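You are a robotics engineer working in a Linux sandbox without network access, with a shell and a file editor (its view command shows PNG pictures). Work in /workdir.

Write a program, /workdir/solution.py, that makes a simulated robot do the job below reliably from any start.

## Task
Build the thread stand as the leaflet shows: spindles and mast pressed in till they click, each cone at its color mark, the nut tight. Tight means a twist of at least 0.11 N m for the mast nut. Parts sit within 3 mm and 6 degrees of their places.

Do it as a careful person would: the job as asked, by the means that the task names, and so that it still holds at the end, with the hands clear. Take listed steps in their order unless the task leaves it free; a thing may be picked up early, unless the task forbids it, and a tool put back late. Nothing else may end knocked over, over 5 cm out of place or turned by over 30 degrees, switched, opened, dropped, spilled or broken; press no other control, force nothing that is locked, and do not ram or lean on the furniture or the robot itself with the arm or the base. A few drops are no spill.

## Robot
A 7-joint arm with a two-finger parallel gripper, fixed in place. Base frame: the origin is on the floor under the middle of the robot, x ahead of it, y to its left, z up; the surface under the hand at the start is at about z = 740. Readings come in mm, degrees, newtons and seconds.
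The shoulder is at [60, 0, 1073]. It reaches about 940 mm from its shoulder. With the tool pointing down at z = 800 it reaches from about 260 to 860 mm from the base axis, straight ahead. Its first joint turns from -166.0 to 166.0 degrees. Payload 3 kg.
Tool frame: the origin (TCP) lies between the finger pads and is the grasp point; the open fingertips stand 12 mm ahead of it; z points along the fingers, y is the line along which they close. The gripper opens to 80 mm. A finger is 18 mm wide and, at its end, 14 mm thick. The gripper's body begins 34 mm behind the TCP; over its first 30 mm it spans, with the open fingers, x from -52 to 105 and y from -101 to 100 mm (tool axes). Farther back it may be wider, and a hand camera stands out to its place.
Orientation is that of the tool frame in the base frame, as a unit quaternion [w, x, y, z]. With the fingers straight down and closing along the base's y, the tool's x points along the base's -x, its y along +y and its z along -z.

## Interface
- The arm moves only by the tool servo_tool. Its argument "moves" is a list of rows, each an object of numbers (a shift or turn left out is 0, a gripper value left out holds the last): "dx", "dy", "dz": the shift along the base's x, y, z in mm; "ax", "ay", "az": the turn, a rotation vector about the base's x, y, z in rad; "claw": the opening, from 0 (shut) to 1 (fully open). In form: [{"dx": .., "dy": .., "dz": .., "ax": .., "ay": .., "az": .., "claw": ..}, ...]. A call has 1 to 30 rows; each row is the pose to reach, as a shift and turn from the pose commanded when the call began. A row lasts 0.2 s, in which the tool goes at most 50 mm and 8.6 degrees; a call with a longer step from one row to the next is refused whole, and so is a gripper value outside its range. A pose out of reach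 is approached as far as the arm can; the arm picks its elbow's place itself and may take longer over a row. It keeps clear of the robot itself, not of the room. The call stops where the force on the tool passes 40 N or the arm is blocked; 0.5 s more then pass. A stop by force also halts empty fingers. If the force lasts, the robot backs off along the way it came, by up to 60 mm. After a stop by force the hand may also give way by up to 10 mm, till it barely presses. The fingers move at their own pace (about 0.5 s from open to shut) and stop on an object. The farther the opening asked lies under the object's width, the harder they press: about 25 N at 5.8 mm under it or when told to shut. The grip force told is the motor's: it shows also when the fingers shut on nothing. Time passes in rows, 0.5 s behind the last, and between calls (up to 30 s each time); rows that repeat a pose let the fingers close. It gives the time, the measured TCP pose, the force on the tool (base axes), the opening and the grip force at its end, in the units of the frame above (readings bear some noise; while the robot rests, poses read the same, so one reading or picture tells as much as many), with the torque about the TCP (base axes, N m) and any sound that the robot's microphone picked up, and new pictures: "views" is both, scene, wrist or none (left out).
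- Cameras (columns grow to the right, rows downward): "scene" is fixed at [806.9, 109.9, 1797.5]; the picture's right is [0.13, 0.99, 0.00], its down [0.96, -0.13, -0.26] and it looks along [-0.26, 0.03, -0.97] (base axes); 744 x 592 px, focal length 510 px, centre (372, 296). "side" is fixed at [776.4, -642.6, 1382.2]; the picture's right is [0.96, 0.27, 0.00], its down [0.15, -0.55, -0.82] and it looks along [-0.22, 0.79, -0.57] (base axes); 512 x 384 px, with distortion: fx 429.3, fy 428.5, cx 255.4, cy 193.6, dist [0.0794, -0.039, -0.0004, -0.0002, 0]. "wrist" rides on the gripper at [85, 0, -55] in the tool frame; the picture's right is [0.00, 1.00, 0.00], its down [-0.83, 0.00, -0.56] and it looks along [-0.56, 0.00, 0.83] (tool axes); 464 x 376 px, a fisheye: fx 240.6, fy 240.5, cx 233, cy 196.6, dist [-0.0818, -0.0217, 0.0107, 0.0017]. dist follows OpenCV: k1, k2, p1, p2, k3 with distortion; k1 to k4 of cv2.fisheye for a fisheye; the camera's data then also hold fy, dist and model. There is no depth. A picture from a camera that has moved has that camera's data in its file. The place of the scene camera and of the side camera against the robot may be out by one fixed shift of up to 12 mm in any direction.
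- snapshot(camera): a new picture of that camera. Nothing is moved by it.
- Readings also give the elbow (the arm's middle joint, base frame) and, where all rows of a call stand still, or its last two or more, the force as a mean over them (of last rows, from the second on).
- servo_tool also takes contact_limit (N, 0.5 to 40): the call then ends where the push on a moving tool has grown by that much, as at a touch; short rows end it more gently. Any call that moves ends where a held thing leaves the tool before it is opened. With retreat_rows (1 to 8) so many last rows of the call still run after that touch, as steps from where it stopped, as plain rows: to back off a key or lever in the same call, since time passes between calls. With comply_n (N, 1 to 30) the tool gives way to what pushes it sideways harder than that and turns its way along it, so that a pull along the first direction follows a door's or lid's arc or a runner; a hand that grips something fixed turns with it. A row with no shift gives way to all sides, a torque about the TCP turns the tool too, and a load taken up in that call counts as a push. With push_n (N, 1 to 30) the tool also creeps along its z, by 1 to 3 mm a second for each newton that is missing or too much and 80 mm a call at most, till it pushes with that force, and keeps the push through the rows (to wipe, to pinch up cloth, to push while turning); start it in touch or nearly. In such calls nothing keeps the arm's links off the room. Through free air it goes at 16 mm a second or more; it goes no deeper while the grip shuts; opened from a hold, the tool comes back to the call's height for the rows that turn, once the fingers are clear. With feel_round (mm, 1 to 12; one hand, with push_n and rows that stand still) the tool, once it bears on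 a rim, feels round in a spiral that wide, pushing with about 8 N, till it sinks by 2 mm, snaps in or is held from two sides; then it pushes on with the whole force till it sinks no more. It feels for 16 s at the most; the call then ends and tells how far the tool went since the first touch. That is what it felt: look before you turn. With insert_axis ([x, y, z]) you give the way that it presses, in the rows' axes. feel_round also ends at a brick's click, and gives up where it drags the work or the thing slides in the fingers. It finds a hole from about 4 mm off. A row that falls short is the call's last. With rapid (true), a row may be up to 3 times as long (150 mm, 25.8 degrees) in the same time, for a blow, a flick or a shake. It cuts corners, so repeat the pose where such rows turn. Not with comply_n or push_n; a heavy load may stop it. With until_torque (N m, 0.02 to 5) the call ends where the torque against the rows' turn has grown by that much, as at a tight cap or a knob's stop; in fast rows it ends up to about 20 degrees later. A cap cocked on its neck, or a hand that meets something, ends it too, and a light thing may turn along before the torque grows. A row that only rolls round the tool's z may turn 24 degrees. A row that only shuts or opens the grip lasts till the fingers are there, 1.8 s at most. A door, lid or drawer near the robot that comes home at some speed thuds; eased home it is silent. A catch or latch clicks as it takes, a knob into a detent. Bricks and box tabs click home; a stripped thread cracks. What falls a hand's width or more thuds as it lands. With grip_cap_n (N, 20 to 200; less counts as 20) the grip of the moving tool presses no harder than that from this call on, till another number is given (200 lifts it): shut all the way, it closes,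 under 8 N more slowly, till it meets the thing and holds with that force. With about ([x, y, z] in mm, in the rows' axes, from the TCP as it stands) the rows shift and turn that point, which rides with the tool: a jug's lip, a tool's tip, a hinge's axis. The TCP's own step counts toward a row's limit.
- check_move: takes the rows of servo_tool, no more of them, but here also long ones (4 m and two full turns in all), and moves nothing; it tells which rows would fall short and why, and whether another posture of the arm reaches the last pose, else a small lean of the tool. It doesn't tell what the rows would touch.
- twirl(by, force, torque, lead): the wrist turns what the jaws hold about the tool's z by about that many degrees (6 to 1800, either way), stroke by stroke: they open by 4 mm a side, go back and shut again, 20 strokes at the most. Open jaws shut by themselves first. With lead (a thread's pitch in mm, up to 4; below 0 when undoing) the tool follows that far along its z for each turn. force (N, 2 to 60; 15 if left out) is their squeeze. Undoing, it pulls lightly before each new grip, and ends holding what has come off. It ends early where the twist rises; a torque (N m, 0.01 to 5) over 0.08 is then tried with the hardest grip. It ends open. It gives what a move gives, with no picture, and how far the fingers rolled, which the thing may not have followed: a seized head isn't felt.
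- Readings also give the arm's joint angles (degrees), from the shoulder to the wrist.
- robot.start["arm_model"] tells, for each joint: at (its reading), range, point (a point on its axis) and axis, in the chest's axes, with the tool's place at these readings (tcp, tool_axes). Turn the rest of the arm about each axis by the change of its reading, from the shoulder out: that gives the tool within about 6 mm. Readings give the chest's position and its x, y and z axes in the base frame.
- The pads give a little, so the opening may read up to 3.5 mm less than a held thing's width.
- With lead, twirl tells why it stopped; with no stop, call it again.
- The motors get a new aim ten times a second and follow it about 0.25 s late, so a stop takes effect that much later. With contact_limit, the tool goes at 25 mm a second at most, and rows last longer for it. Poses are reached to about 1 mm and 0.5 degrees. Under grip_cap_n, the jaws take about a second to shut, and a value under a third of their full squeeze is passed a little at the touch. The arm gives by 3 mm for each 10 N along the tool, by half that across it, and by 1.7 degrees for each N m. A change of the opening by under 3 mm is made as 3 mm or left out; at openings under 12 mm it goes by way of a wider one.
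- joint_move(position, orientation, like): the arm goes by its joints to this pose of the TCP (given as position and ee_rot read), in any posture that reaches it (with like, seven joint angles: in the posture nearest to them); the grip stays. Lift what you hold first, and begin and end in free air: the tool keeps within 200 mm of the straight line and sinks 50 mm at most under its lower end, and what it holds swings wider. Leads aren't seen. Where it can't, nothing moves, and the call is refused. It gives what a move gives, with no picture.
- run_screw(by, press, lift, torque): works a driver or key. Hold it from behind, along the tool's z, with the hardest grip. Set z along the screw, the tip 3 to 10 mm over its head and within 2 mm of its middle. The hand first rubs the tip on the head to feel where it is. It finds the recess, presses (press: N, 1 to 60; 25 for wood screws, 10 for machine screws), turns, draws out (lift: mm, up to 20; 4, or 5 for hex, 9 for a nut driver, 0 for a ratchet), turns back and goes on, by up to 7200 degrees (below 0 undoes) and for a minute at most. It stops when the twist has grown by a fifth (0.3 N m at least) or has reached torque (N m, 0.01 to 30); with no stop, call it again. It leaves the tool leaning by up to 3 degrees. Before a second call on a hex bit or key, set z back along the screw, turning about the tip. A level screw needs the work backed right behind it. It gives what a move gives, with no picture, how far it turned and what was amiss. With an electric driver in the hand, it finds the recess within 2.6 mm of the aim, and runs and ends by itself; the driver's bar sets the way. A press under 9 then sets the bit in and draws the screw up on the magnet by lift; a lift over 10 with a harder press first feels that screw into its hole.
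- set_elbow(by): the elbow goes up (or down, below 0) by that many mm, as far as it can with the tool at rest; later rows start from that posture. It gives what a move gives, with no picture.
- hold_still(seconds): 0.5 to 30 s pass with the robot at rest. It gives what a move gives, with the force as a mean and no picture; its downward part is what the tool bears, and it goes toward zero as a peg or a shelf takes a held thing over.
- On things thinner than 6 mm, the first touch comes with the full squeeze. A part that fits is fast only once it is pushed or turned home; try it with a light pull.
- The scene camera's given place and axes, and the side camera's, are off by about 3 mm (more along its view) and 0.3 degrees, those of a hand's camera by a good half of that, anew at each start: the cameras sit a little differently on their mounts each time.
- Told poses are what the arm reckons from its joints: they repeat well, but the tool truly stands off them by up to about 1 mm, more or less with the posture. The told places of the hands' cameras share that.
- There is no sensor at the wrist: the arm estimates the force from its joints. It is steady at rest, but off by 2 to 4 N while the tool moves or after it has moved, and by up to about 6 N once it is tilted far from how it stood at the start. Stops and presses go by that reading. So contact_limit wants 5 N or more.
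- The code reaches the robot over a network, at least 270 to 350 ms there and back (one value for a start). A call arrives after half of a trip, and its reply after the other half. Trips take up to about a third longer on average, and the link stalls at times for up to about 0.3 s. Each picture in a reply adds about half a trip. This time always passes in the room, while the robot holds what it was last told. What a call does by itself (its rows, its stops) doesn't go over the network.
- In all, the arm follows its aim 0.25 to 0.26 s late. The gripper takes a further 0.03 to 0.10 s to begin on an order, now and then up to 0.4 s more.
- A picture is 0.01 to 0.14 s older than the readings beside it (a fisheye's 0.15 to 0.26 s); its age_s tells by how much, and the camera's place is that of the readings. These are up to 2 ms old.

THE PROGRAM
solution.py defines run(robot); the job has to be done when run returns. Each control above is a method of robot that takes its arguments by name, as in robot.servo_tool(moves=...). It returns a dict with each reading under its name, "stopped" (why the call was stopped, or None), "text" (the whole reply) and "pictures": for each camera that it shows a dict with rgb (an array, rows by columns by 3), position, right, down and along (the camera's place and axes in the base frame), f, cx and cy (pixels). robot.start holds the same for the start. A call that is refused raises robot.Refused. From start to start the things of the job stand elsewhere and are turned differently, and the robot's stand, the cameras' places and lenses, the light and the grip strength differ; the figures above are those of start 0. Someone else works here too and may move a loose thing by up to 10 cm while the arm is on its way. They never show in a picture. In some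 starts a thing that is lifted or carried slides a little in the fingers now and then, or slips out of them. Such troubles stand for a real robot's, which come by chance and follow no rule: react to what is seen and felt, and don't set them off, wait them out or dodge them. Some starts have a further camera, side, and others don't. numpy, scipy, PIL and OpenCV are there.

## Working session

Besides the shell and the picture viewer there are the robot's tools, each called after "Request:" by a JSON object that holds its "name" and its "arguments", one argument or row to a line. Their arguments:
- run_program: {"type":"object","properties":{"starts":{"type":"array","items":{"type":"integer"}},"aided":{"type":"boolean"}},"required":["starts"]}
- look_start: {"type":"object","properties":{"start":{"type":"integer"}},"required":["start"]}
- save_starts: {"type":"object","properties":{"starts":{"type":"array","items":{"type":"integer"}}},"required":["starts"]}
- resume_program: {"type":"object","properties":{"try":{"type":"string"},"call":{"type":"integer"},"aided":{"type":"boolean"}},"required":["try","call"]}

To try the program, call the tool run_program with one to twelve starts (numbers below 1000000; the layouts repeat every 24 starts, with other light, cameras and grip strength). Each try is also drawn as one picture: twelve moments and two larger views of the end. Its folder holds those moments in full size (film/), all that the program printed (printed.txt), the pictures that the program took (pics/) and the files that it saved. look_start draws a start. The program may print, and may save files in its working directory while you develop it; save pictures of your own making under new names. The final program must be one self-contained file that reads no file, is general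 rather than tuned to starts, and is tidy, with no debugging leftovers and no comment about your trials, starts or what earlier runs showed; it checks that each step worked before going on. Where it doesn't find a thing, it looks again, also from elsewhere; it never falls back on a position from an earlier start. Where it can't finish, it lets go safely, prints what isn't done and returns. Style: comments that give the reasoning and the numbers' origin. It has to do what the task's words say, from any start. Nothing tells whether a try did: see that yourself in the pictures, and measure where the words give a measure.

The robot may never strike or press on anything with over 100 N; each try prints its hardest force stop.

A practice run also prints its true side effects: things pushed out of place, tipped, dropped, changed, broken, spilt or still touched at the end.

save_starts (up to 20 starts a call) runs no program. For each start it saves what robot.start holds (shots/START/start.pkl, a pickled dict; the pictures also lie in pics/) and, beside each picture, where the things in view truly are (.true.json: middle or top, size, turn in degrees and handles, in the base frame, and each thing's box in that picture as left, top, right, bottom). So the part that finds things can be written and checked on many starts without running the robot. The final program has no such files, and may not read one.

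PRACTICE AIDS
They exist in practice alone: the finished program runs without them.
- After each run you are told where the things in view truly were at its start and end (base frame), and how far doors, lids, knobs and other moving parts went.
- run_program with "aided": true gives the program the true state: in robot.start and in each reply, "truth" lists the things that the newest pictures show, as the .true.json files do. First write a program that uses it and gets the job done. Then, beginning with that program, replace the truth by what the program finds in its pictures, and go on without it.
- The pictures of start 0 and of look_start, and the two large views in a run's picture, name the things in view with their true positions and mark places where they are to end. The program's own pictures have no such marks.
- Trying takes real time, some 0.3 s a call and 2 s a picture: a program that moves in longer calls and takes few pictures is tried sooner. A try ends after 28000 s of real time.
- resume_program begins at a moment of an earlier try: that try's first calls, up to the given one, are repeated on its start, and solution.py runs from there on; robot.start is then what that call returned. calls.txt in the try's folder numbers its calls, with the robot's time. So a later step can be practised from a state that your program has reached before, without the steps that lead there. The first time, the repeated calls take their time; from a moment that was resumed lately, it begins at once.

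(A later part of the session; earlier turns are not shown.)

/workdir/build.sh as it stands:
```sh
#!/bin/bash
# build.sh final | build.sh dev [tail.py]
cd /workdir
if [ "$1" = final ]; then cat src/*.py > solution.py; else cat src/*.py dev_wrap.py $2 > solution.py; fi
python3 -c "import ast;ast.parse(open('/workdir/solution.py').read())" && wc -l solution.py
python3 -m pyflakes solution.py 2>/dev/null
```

Request:
{"name": "run_program", "arguments": {
  "starts": [204,189,190,191,192,193,194,195,196,197],
  "aided": true
}}

```text
start 204: the program ran to its end; ended at 1233 s after 744 calls; force stops 0; side effects: none; picture: runs/061_start204/film.png
truly, at the start (base frame, mm): foam pad middle [-2.0, 359.0, 753.0], turned 107.0 degrees; cone holder middle [301.0, 345.0, 768.0], turned -143.0 degrees; yellow thread cone middle [708.0, 407.0, 802.0], turned 117.0 degrees; foam pad middle [34.0, 500.0, 753.0], turned -158.0 degrees; cone holder middle [502.0, 347.0, 768.0], turned -67.0 degrees; green thread cone middle [565.0, 567.0, 802.0], turned 0.0 degrees; foam pad middle [121.0, 332.0, 752.0], turned 21.0 degrees; cone holder middle [195.0, 349.0, 768.0], turned -38.0 degrees; red thread cone middle [565.0, 462.0, 802.0], turned 0.0 degrees; foam pad middle [115.0, 445.0, 753.0], turned -88.0 degrees; cone holder middle [412.0, 380.0, 768.0], turned 89.0 degrees; blue thread cone middle [677.0, 616.0, 802.0], turned 169.0 degrees; thread guide bar middle [330.0, 622.0, 765.0], turned 0.0 degrees; spindle middle [-55.0, 612.0, 794.0], turned 0.0 degrees; spindle middle [-15.0, 612.0, 794.0], turned 0.0 degrees; spindle middle [25.0, 612.0, 794.0], turned 0.0 degrees
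truly, at the end (base frame, mm): foam pad middle [292.0, 494.0, 775.0], turned 61.0 degrees; cone holder middle [293.0, 494.0, 799.0], turned -143.0 degrees; yellow thread cone middle [217.0, 496.0, 833.0], turned 162.0 degrees; foam pad middle [368.0, 494.0, 775.0], turned 172.0 degrees; cone holder middle [218.0, 494.0, 799.0], turned -52.0 degrees; green thread cone middle [292.0, 495.0, 833.0], turned 59.0 degrees; foam pad middle [442.0, 496.0, 775.0], turned 7.0 degrees; cone holder middle [367.0, 494.0, 799.0], turned -54.0 degrees; red thread cone middle [367.0, 495.0, 833.0], turned 15.0 degrees; foam pad middle [218.0, 495.0, 775.0], turned -134.0 degrees; cone holder middle [442.0, 495.0, 799.0], turned 143.0 degrees; blue thread cone middle [441.0, 496.0, 833.0], turned -131.0 degrees; thread guide bar middle [329.0, 541.0, 975.0], turned 0.0 degrees; spindle middle [443.0, 495.0, 800.0], turned -47.0 degrees; spindle middle [368.0, 495.0, 800.0], turned -47.0 degrees; spindle middle [293.0, 495.0, 800.0], turned -26.0 degrees
drops spi spi mas | The thread stand is built. time 1233

start 189: the program ran to its end; ended at 1541 s after 932 calls; force stops 0; side effects: none; picture: runs/061_start189/film.png
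truly, at the start (base frame, mm): foam pad middle [27.0, 429.0, 751.0], turned 124.0 degrees; cone holder middle [-73.0, 605.0, 768.0], turned 37.0 degrees; yellow thread cone middle [683.0, 538.0, 802.0], turned 43.0 degrees; foam pad middle [128.0, 569.0, 753.0], turned 175.0 degrees; cone holder middle [256.0, 479.0, 768.0], turned 29.0 degrees; green thread cone middle [565.0, 667.0, 802.0], turned 0.0 degrees; foam pad middle [156.0, 428.0, 751.0], turned 175.0 degrees; cone holder middle [359.0, 449.0, 768.0], turned 83.0 degrees; red thread cone middle [565.0, 562.0, 802.0], turned 0.0 degrees; foam pad middle [120.0, 645.0, 753.0], turned 34.0 degrees; cone holder middle [486.0, 499.0, 768.0], turned -83.0 degrees; blue thread cone middle [700.0, 642.0, 802.0], turned -13.0 degrees; thread guide bar middle [330.0, 722.0, 765.0], turned 0.0 degrees; spindle middle [-55.0, 712.0, 794.0], turned 0.0 degrees; spindle middle [-15.0, 712.0, 794.0], turned 0.0 degrees; spindle middle [25.0, 712.0, 794.0], turned 0.0 degrees
truly, at the end (base frame, mm): foam pad middle [442.0, 594.0, 775.0], turned 81.0 degrees; cone holder middle [218.0, 595.0, 799.0], turned -9.0 degrees; yellow thread cone middle [217.0, 596.0, 833.0], turned 72.0 degrees; foam pad middle [292.0, 595.0, 775.0], turned 153.0 degrees; cone holder middle [368.0, 596.0, 799.0], turned 16.0 degrees; green thread cone middle [292.0, 596.0, 833.0], turned 120.0 degrees; foam pad middle [369.0, 595.0, 775.0], turned -153.0 degrees; cone holder middle [293.0, 595.0, 799.0], turned 83.0 degrees; red thread cone middle [367.0, 595.0, 833.0], turned 15.0 degrees; foam pad middle [218.0, 595.0, 775.0], turned 143.0 degrees; cone holder middle [442.0, 596.0, 799.0], turned -95.0 degrees; blue thread cone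 middle [441.0, 596.0, 833.0], turned 62.0 degrees; thread guide bar middle [329.0, 642.0, 975.0], turned 0.0 degrees; spindle middle [443.0, 595.0, 800.0], turned -47.0 degrees; spindle middle [368.0, 595.0, 800.0], turned -43.0 degrees; spindle middle [293.0, 595.0, 800.0], turned -28.0 degrees
drops spi spi spi spi spi spi spi pad | The thread stand is built. time 1541

start 190: the program ran to its end; ended at 1348 s after 821 calls; force stops 0; side effects: none; picture: runs/061_start190/film.png
truly, at the start (base frame, mm): foam pad middle [471.0, 556.0, 750.0], turned -1.0 degrees; cone holder middle [214.0, 397.0, 768.0], turned 158.0 degrees; yellow thread cone middle [794.0, -159.0, 802.0], turned -32.0 degrees; foam pad middle [416.0, 429.0, 753.0], turned 172.0 degrees; cone holder middle [391.0, 210.0, 768.0], turned 6.0 degrees; green thread cone middle [800.0, 72.0, 802.0], turned -45.0 degrees; foam pad middle [266.0, 339.0, 753.0], turned 118.0 degrees; cone holder middle [273.0, 208.0, 754.0], turned 136.0 degrees; red thread cone middle [726.0, -2.0, 802.0], turned -45.0 degrees; foam pad middle [405.0, 325.0, 753.0], turned -140.0 degrees; cone holder middle [569.0, 69.0, 768.0], turned -164.0 degrees; blue thread cone middle [896.0, -39.0, 802.0], turned -131.0 degrees; thread guide bar middle [673.0, 277.0, 765.0], turned -45.0 degrees; spindle middle [394.0, 542.0, 794.0], turned -45.0 degrees; spindle middle [422.0, 514.0, 794.0], turned -45.0 degrees; spindle middle [450.0, 486.0, 794.0], turned -45.0 degrees
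truly, at the end (base frame, mm): foam pad middle [663.0, 108.0, 775.0], turned -43.0 degrees; cone holder middle [504.0, 267.0, 799.0], turned 101.0 degrees; yellow thread cone middle [503.0, 267.0, 833.0], turned 13.0 degrees; foam pad middle [611.0, 161.0, 775.0], turned 133.0 degrees; cone holder middle [557.0, 214.0, 799.0], turned -9.0 degrees; green thread cone middle [556.0, 214.0, 833.0], turned 0.0 degrees; foam pad middle [557.0, 213.0, 775.0], turned 90.0 degrees; cone holder middle [663.0, 108.0, 799.0], turned 157.0 degrees; red thread cone middle [610.0, 161.0, 833.0], turned -98.0 degrees; foam pad middle [504.0, 267.0, 775.0], turned -156.0 degrees; cone holder middle [610.0, 161.0, 799.0], turned 168.0 degrees; blue thread cone middle [663.0, 109.0, 833.0], turned -56.0 degrees; thread guide bar middle [616.0, 221.0, 975.0], turned -45.0 degrees; spindle middle [663.0, 108.0, 800.0], turned -90.0 degrees; spindle middle [557.0, 214.0, 800.0], turned -77.0 degrees; spindle middle [610.0, 161.0, 800.0], turned -75.0 degrees
drops spi spi pad hol con mas bar | The thread stand is built. time 1348

start 191: the program ran to its end; ended at 1247 s after 742 calls; force stops 0; side effects: none; picture: runs/061_start191/film.png
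truly, at the start (base frame, mm): foam pad middle [339.0, 367.0, 753.0], turned 12.0 degrees; cone holder middle [390.0, 101.0, 768.0], turned 89.0 degrees; yellow thread cone middle [833.0, -136.0, 802.0], turned -124.0 degrees; foam pad middle [384.0, 194.0, 753.0], turned -154.0 degrees; cone holder middle [602.0, -153.0, 759.0], turned -87.0 degrees; green thread cone middle [800.0, 1.0, 802.0], turned -45.0 degrees; foam pad middle [441.0, 509.0, 750.0], turned -109.0 degrees; cone holder middle [469.0, 19.0, 768.0], turned -56.0 degrees; red thread cone middle [726.0, -73.0, 802.0], turned -45.0 degrees; foam pad middle [318.0, 247.0, 753.0], turned -123.0 degrees; cone holder middle [549.0, -36.0, 768.0], turned 58.0 degrees; blue thread cone middle [910.0, -52.0, 802.0], turned -127.0 degrees; thread guide bar middle [673.0, 206.0, 765.0], turned -45.0 degrees; spindle middle [394.0, 472.0, 794.0], turned -45.0 degrees; spindle middle [422.0, 443.0, 794.0], turned -45.0 degrees; spindle middle [450.0, 415.0, 794.0], turned -45.0 degrees
truly, at the end (base frame, mm): foam pad middle [609.0, 90.0, 775.0], turned -36.0 degrees; cone holder middle [557.0, 143.0, 799.0], turned 52.0 degrees; yellow thread cone middle [503.0, 196.0, 833.0], turned -94.0 degrees; foam pad middle [557.0, 142.0, 775.0], turned 148.0 degrees; cone holder middle [610.0, 90.0, 799.0], turned -58.0 degrees; green thread cone middle [556.0, 143.0, 833.0], turned 15.0 degrees; foam pad middle [663.0, 37.0, 775.0], turned -156.0 degrees; cone holder middle [504.0, 196.0, 799.0], turned -56.0 degrees; red thread cone middle [609.0, 91.0, 833.0], turned -30.0 degrees; foam pad middle [504.0, 196.0, 775.0], turned -143.0 degrees; cone holder middle [663.0, 37.0, 799.0], turned 68.0 degrees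; blue thread cone middle [663.0, 37.0, 833.0], turned -52.0 degrees; thread guide bar middle [617.0, 149.0, 975.0], turned -45.0 degrees; spindle middle [610.0, 90.0, 800.0], turned -89.0 degrees; spindle middle [663.0, 37.0, 800.0], turned -104.0 degrees; spindle middle [557.0, 143.0, 800.0], turned -74.0 degrees
drops spi spi spi spi bar bar | The thread stand is built. time 1247

start 192: the program ran to its end; ended at 1379 s after 876 calls; force stops 0; side effects: none; picture: runs/061_start192/film.png
truly, at the start (base frame, mm): foam pad middle [370.0, 483.0, 753.0], turned -49.0 degrees; cone holder middle [379.0, 215.0, 768.0], turned 179.0 degrees; yellow thread cone middle [806.0, -137.0, 802.0], turned -66.0 degrees; foam pad middle [467.0, 351.0, 753.0], turned 126.0 degrees; cone holder middle [283.0, 195.0, 754.0], turned -44.0 degrees; green thread cone middle [800.0, 72.0, 802.0], turned -45.0 degrees; foam pad middle [272.0, 445.0, 753.0], turned -148.0 degrees; cone holder middle [439.0, 132.0, 768.0], turned 9.0 degrees; red thread cone middle [726.0, -2.0, 802.0], turned -45.0 degrees; foam pad middle [339.0, 378.0, 753.0], turned -155.0 degrees; cone holder middle [613.0, 12.0, 768.0], turned -10.0 degrees; blue thread cone middle [923.0, 51.0, 802.0], turned 125.0 degrees; thread guide bar middle [673.0, 277.0, 765.0], turned -45.0 degrees; spindle middle [394.0, 542.0, 794.0], turned -45.0 degrees; spindle middle [422.0, 514.0, 794.0], turned -45.0 degrees; spindle middle [450.0, 486.0, 794.0], turned -45.0 degrees
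truly, at the end (base frame, mm): foam pad middle [663.0, 108.0, 775.0], turned -108.0 degrees; cone holder middle [557.0, 214.0, 799.0], turned 164.0 degrees; yellow thread cone middle [504.0, 269.0, 833.0], turned -17.0 degrees; foam pad middle [610.0, 161.0, 775.0], turned 126.0 degrees; cone holder middle [663.0, 108.0, 799.0], turned -69.0 degrees; green thread cone middle [556.0, 215.0, 833.0], turned 16.0 degrees; foam pad middle [504.0, 266.0, 775.0], turned -129.0 degrees; cone holder middle [504.0, 267.0, 799.0], turned 0.0 degrees; red thread cone middle [609.0, 162.0, 833.0], turned -29.0 degrees; foam pad middle [557.0, 213.0, 775.0], turned -169.0 degrees; cone holder middle [610.0, 161.0, 799.0], turned -43.0 degrees; blue thread cone middle [664.0, 109.0, 833.0], turned -160.0 degrees; thread guide bar middle [616.0, 219.0, 975.0], turned -45.0 degrees; spindle middle [610.0, 161.0, 800.0], turned -93.0 degrees; spindle middle [504.0, 267.0, 800.0], turned -62.0 degrees; spindle middle [557.0, 214.0, 800.0], turned -76.0 degrees
drops spi spi spi spi mas mas mas bar nut | The thread stand is built. time 1379

start 193: the program ran to its end; ended at 1586 s after 987 calls; force stops 0; side effects: none; picture: runs/061_start193/film.png
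truly, at the start (base frame, mm): foam pad middle [34.0, 619.0, 751.0], turned 0.0 degrees; cone holder middle [407.0, 235.0, 754.0], turned -159.0 degrees; yellow thread cone middle [771.0, 344.0, 802.0], turned -24.0 degrees; foam pad middle [128.0, 507.0, 753.0], turned 100.0 degrees; cone holder middle [619.0, 269.0, 763.0], turned -27.0 degrees; green thread cone middle [615.0, 517.0, 802.0], turned 0.0 degrees; foam pad middle [35.0, 339.0, 753.0], turned 109.0 degrees; cone holder middle [312.0, 306.0, 768.0], turned 77.0 degrees; red thread cone middle [615.0, 412.0, 802.0], turned 0.0 degrees; foam pad middle [156.0, 387.0, 753.0], turned 39.0 degrees; cone holder middle [547.0, 318.0, 768.0], turned 34.0 degrees; blue thread cone middle [775.0, 545.0, 802.0], turned -118.0 degrees; thread guide bar middle [380.0, 572.0, 765.0], turned 0.0 degrees; spindle middle [-5.0, 562.0, 794.0], turned 0.0 degrees; spindle middle [35.0, 562.0, 794.0], turned 0.0 degrees; spindle middle [75.0, 562.0, 794.0], turned 0.0 degrees
truly, at the end (base frame, mm): foam pad middle [418.0, 446.0, 775.0], turned -63.0 degrees; cone holder middle [492.0, 445.0, 799.0], turned -22.0 degrees; yellow thread cone middle [267.0, 446.0, 833.0], turned 20.0 degrees; foam pad middle [493.0, 446.0, 775.0], turned 45.0 degrees; cone holder middle [418.0, 445.0, 799.0], turned 30.0 degrees; green thread cone middle [342.0, 446.0, 833.0], turned 60.0 degrees; foam pad middle [268.0, 444.0, 775.0], turned 45.0 degrees; cone holder middle [268.0, 446.0, 799.0], turned 115.0 degrees; red thread cone middle [419.0, 445.0, 833.0], turned 15.0 degrees; foam pad middle [342.0, 445.0, 775.0], turned 9.0 degrees; cone holder middle [343.0, 446.0, 799.0], turned 32.0 degrees; blue thread cone middle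 [492.0, 444.0, 833.0], turned -29.0 degrees; thread guide bar middle [380.0, 492.0, 975.0], turned -179.0 degrees; spindle middle [343.0, 445.0, 800.0], turned -47.0 degrees; spindle middle [268.0, 445.0, 800.0], turned -16.0 degrees; spindle middle [418.0, 445.0, 800.0], turned 1.0 degrees
drops spi spi spi spi spi pad pad hol mas con bar nut | The thread stand is built. time 1586

start 194: the program ran to its end; ended at 1142 s after 663 calls; force stops 0; side effects: none; picture: runs/061_start194/film.png
truly, at the start (base frame, mm): foam pad middle [291.0, 610.0, 753.0], turned -45.0 degrees; cone holder middle [328.0, 341.0, 768.0], turned -68.0 degrees; yellow thread cone middle [745.0, 62.0, 802.0], turned 164.0 degrees; foam pad middle [379.0, 516.0, 753.0], turned 96.0 degrees; cone holder middle [212.0, 479.0, 768.0], turned -73.0 degrees; green thread cone middle [730.0, 214.0, 802.0], turned -45.0 degrees; foam pad middle [138.0, 536.0, 753.0], turned 101.0 degrees; cone holder middle [332.0, 220.0, 754.0], turned 139.0 degrees; red thread cone middle [655.0, 139.0, 802.0], turned -45.0 degrees; foam pad middle [278.0, 411.0, 753.0], turned -104.0 degrees; cone holder middle [585.0, 115.0, 768.0], turned 10.0 degrees; blue thread cone middle [858.0, 129.0, 802.0], turned 15.0 degrees; thread guide bar middle [602.0, 419.0, 765.0], turned -45.0 degrees; spindle middle [323.0, 684.0, 794.0], turned -45.0 degrees; spindle middle [351.0, 655.0, 794.0], turned -45.0 degrees; spindle middle [380.0, 627.0, 794.0], turned -45.0 degrees
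truly, at the end (base frame, mm): foam pad middle [486.0, 355.0, 775.0], turned -29.0 degrees; cone holder middle [486.0, 356.0, 799.0], turned -68.0 degrees; yellow thread cone middle [433.0, 408.0, 833.0], turned -151.0 degrees; foam pad middle [539.0, 302.0, 775.0], turned 126.0 degrees; cone holder middle [433.0, 408.0, 799.0], turned -103.0 degrees; green thread cone middle [486.0, 356.0, 833.0], turned -14.0 degrees; foam pad middle [592.0, 250.0, 775.0], turned 53.0 degrees; cone holder middle [593.0, 250.0, 799.0], turned 74.0 degrees; red thread cone middle [540.0, 303.0, 833.0], turned -29.0 degrees; foam pad middle [433.0, 408.0, 775.0], turned -123.0 degrees; cone holder middle [540.0, 303.0, 799.0], turned 40.0 degrees; blue thread cone middle [593.0, 250.0, 833.0], turned 31.0 degrees; thread guide bar middle [547.0, 361.0, 975.0], turned 135.0 degrees; spindle middle [592.0, 249.0, 800.0], turned -91.0 degrees; spindle middle [433.0, 408.0, 800.0], turned -62.0 degrees; spindle middle [486.0, 355.0, 800.0], turned -76.0 degrees
drops bar bar nut | The thread stand is built. time 1142

start 195: the program ran to its end; ended at 1282 s after 755 calls; force stops 0; side effects: none; picture: runs/061_start195/film.png
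truly, at the start (base frame, mm): foam pad middle [316.0, 358.0, 753.0], turned 144.0 degrees; cone holder middle [435.0, 118.0, 768.0], turned 120.0 degrees; yellow thread cone middle [848.0, -98.0, 802.0], turned -176.0 degrees; foam pad middle [424.0, 431.0, 753.0], turned -36.0 degrees; cone holder middle [513.0, -35.0, 754.0], turned -42.0 degrees; green thread cone middle [800.0, 72.0, 802.0], turned -45.0 degrees; foam pad middle [217.0, 404.0, 753.0], turned 116.0 degrees; cone holder middle [288.0, 264.0, 768.0], turned 178.0 degrees; red thread cone middle [726.0, -2.0, 802.0], turned -45.0 degrees; foam pad middle [404.0, 325.0, 753.0], turned 74.0 degrees; cone holder middle [579.0, 57.0, 768.0], turned -7.0 degrees; blue thread cone middle [922.0, -1.0, 802.0], turned 24.0 degrees; thread guide bar middle [673.0, 277.0, 765.0], turned -45.0 degrees; spindle middle [394.0, 542.0, 794.0], turned -45.0 degrees; spindle middle [422.0, 514.0, 794.0], turned -45.0 degrees; spindle middle [450.0, 486.0, 794.0], turned -45.0 degrees
truly, at the end (base frame, mm): foam pad middle [504.0, 266.0, 775.0], turned 97.0 degrees; cone holder middle [557.0, 214.0, 799.0], turned 134.0 degrees; yellow thread cone middle [504.0, 267.0, 833.0], turned -146.0 degrees; foam pad middle [557.0, 214.0, 775.0], turned -79.0 degrees; cone holder middle [663.0, 108.0, 799.0], turned 100.0 degrees; green thread cone middle [557.0, 214.0, 833.0], turned -3.0 degrees; foam pad middle [663.0, 107.0, 775.0], turned 54.0 degrees; cone holder middle [504.0, 266.0, 799.0], turned 163.0 degrees; red thread cone middle [610.0, 161.0, 833.0], turned -30.0 degrees; foam pad middle [609.0, 161.0, 775.0], turned 62.0 degrees; cone holder middle [610.0, 161.0, 799.0], turned 93.0 degrees; blue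 thread cone middle [664.0, 109.0, 833.0], turned 99.0 degrees; thread guide bar middle [615.0, 219.0, 975.0], turned -45.0 degrees; spindle middle [610.0, 161.0, 800.0], turned -91.0 degrees; spindle middle [557.0, 214.0, 800.0], turned -76.0 degrees; spindle middle [504.0, 267.0, 800.0], turned -60.0 degrees
drops bar bar spi pad nut | The thread stand is built. time 1282

start 196: the program ran to its end; ended at 1559 s after 989 calls; force stops 1, the hardest at 42 N; side effects: none; picture: runs/061_start196/film.png
truly, at the start (base frame, mm): foam pad middle [292.0, 342.0, 753.0], turned 52.0 degrees; cone holder middle [503.0, 132.0, 768.0], turned -145.0 degrees; yellow thread cone middle [879.0, -66.0, 802.0], turned 79.0 degrees; foam pad middle [504.0, 391.0, 753.0], turned 61.0 degrees; cone holder middle [362.0, 269.0, 768.0], turned -147.0 degrees; green thread cone middle [836.0, 107.0, 802.0], turned -45.0 degrees; foam pad middle [359.0, 410.0, 753.0], turned 21.0 degrees; cone holder middle [406.0, 228.0, 768.0], turned 20.0 degrees; red thread cone middle [762.0, 33.0, 802.0], turned -45.0 degrees; foam pad middle [457.0, 481.0, 753.0], turned -114.0 degrees; cone holder middle [627.0, 32.0, 768.0], turned -94.0 degrees; blue thread cone middle [924.0, 5.0, 802.0], turned -125.0 degrees; thread guide bar middle [709.0, 313.0, 765.0], turned -45.0 degrees; spindle middle [429.0, 578.0, 794.0], turned -45.0 degrees; spindle middle [458.0, 549.0, 794.0], turned -45.0 degrees; spindle middle [486.0, 521.0, 794.0], turned -45.0 degrees
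truly, at the end (base frame, mm): foam pad middle [592.0, 249.0, 775.0], turned 36.0 degrees; cone holder middle [593.0, 249.0, 799.0], turned -130.0 degrees; yellow thread cone middle [540.0, 303.0, 833.0], turned 125.0 degrees; foam pad middle [645.0, 196.0, 775.0], turned 59.0 degrees; cone holder middle [646.0, 197.0, 799.0], turned -147.0 degrees; green thread cone middle [593.0, 250.0, 833.0], turned -59.0 degrees; foam pad middle [539.0, 302.0, 775.0], turned 7.0 degrees; cone holder middle [540.0, 302.0, 799.0], turned -9.0 degrees; red thread cone middle [646.0, 197.0, 833.0], turned -6.0 degrees; foam pad middle [699.0, 143.0, 775.0], turned -174.0 degrees; cone holder middle [699.0, 144.0, 799.0], turned -48.0 degrees; blue thread cone middle [698.0, 144.0, 833.0], turned -50.0 degrees; thread guide bar middle [652.0, 255.0, 975.0], turned 135.0 degrees; spindle middle [698.0, 143.0, 800.0], turned -91.0 degrees; spindle middle [645.0, 196.0, 800.0], turned -77.0 degrees; spindle middle [592.0, 249.0, 800.0], turned -68.0 degrees
drops bar spi spi spi spi pad mas mas con mas nut nut | The thread stand is built. time 1559

start 197: the program ran to its end; ended at 1663 s after 1069 calls; force stops 0; side effects: none; picture: runs/061_start197/film.png
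truly, at the start (base frame, mm): foam pad middle [351.0, 426.0, 753.0], turned 173.0 degrees; cone holder middle [435.0, -27.0, 754.0], turned 145.0 degrees; yellow thread cone middle [823.0, -204.0, 802.0], turned -175.0 degrees; foam pad middle [509.0, 436.0, 751.0], turned -120.0 degrees; cone holder middle [310.0, 140.0, 759.0], turned -33.0 degrees; green thread cone middle [800.0, 1.0, 802.0], turned -45.0 degrees; foam pad middle [295.0, 309.0, 753.0], turned 5.0 degrees; cone holder middle [265.0, 189.0, 759.0], turned 91.0 degrees; red thread cone middle [726.0, -73.0, 802.0], turned -45.0 degrees; foam pad middle [371.0, 189.0, 753.0], turned 97.0 degrees; cone holder middle [578.0, -37.0, 768.0], turned -45.0 degrees; blue thread cone middle [928.0, -68.0, 802.0], turned -177.0 degrees; thread guide bar middle [673.0, 206.0, 765.0], turned -45.0 degrees; spindle middle [394.0, 472.0, 794.0], turned -45.0 degrees; spindle middle [422.0, 443.0, 794.0], turned -45.0 degrees; spindle middle [450.0, 415.0, 794.0], turned -45.0 degrees
truly, at the end (base frame, mm): foam pad middle [610.0, 90.0, 775.0], turned 107.0 degrees; cone holder middle [663.0, 38.0, 799.0], turned -115.0 degrees; yellow thread cone middle [504.0, 197.0, 833.0], turned -145.0 degrees; foam pad middle [663.0, 37.0, 775.0], turned 175.0 degrees; cone holder middle [610.0, 91.0, 799.0], turned -91.0 degrees; green thread cone middle [557.0, 144.0, 833.0], turned 15.0 degrees; foam pad middle [504.0, 196.0, 775.0], turned -20.0 degrees; cone holder middle [557.0, 143.0, 799.0], turned 112.0 degrees; red thread cone middle [610.0, 91.0, 833.0], turned -30.0 degrees; foam pad middle [557.0, 143.0, 775.0], turned 126.0 degrees; cone holder middle [504.0, 196.0, 799.0], turned 30.0 degrees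; blue thread cone middle [663.0, 39.0, 833.0], turned -87.0 degrees; thread guide bar middle [616.0, 150.0, 975.0], turned -45.0 degrees; spindle middle [610.0, 90.0, 800.0], turned -90.0 degrees; spindle middle [663.0, 37.0, 800.0], turned -103.0 degrees; spindle middle [557.0, 143.0, 800.0], turned -42.0 degrees
drops spi spi spi spi spi spi spi spi spi spi spi pad con mas | The thread stand is built. time 1663
```

```bash
cd /workdir; grep -n -B7 -A5 "passed its limit" runs/061_start196/log.txt | cut -c1-210; echo; cat runs/061_start*/log.txt | grep -c "DROP"; cat runs/061_start*/log.txt | grep -o "\] [a-z ]*: .*" | grep -v "slipped out" | cut -c1-90 | sort | uniq -c | sort -rn | head -12
```

```text
258-
259-[733 t1077] look_at red cone [ 234.5 -160.5  802.6] T0.0/71 L 0.95 was [ 0.1 -0.2 -0.6] true-est [ 1.3  0.  -0.6] T0
260-[737 t1080] look_again red cone [ 234.4 -160.8  802.9] T0.0/69 L 0.89 was [ 0.1  0.3 -0.3] true-est [ 1.4  0.3 -0.9] T0
261-[741 t1086]     servo_tool {'contact_limit': 7} z 836.4 F [0.5 1.3 0.5] op 60.6 []
262-[743 t1090] DROP red cone row 0 of 4
263-[743 t1090] take FAILED Slipped it slipped out of the fingers red cone [ 234.6 -160.8  802. ] T0.0/118
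264-[743 t1090] red cone: it slipped out of the fingers
265:[744 t1091]     servo_tool {} z 867.1 F [0.5 0.5 1.3] op 0.0 ['stopped in row 1: the force on the tool passed its limit at 42 N (the readings are from after the stop)']
266-[756 t1107] noted red cone [' [ 235.  -160.1  802.3] T0.0/114 true-est [ 0.8 -0.4 -0.3] T0']
267-[759 t1112] look_at red cone [ 234.7 -160.8  803.2] T0.0/102 L 0.95 was [ 0.3  0.7 -0.9] true-est [ 1.   0.3 -1.2] T0
268-[759 t1112] SEARCH red cone [ 234.7 -160.8  803.2] T0.0/102
269-[764 t1115] look_at red cone [ 234.6 -160.6  803.1] T0.0/110 L 0.95 was [ 0.1 -0.2  0.1] true-est [ 1.2  0.1 -1.1] T0
270-[768 t1118] look_again red cone [ 234.8 -160.8  803.2] T0.0/115 L 0.9 was [-0.2  0.2 -0.1] true-est [ 1.   0.3 -1.2] T0

79
      2 ] foam pad: it isn't where it was last seen
      1 ] foam pad: the fingers closed to 38 mm
```

```bash
cd /workdir; awk 'length>100' src/*.py; ./build.sh final; cp solution.py final_062.py; rm -rf src_062; cp -r src src_062; grep -n "open(\|_log\|truth\|pickle\|_INJ" solution.py; tail -4 solution.py
```

```text
2938 solution.py


def run(robot):
    Job(robot).run()
```

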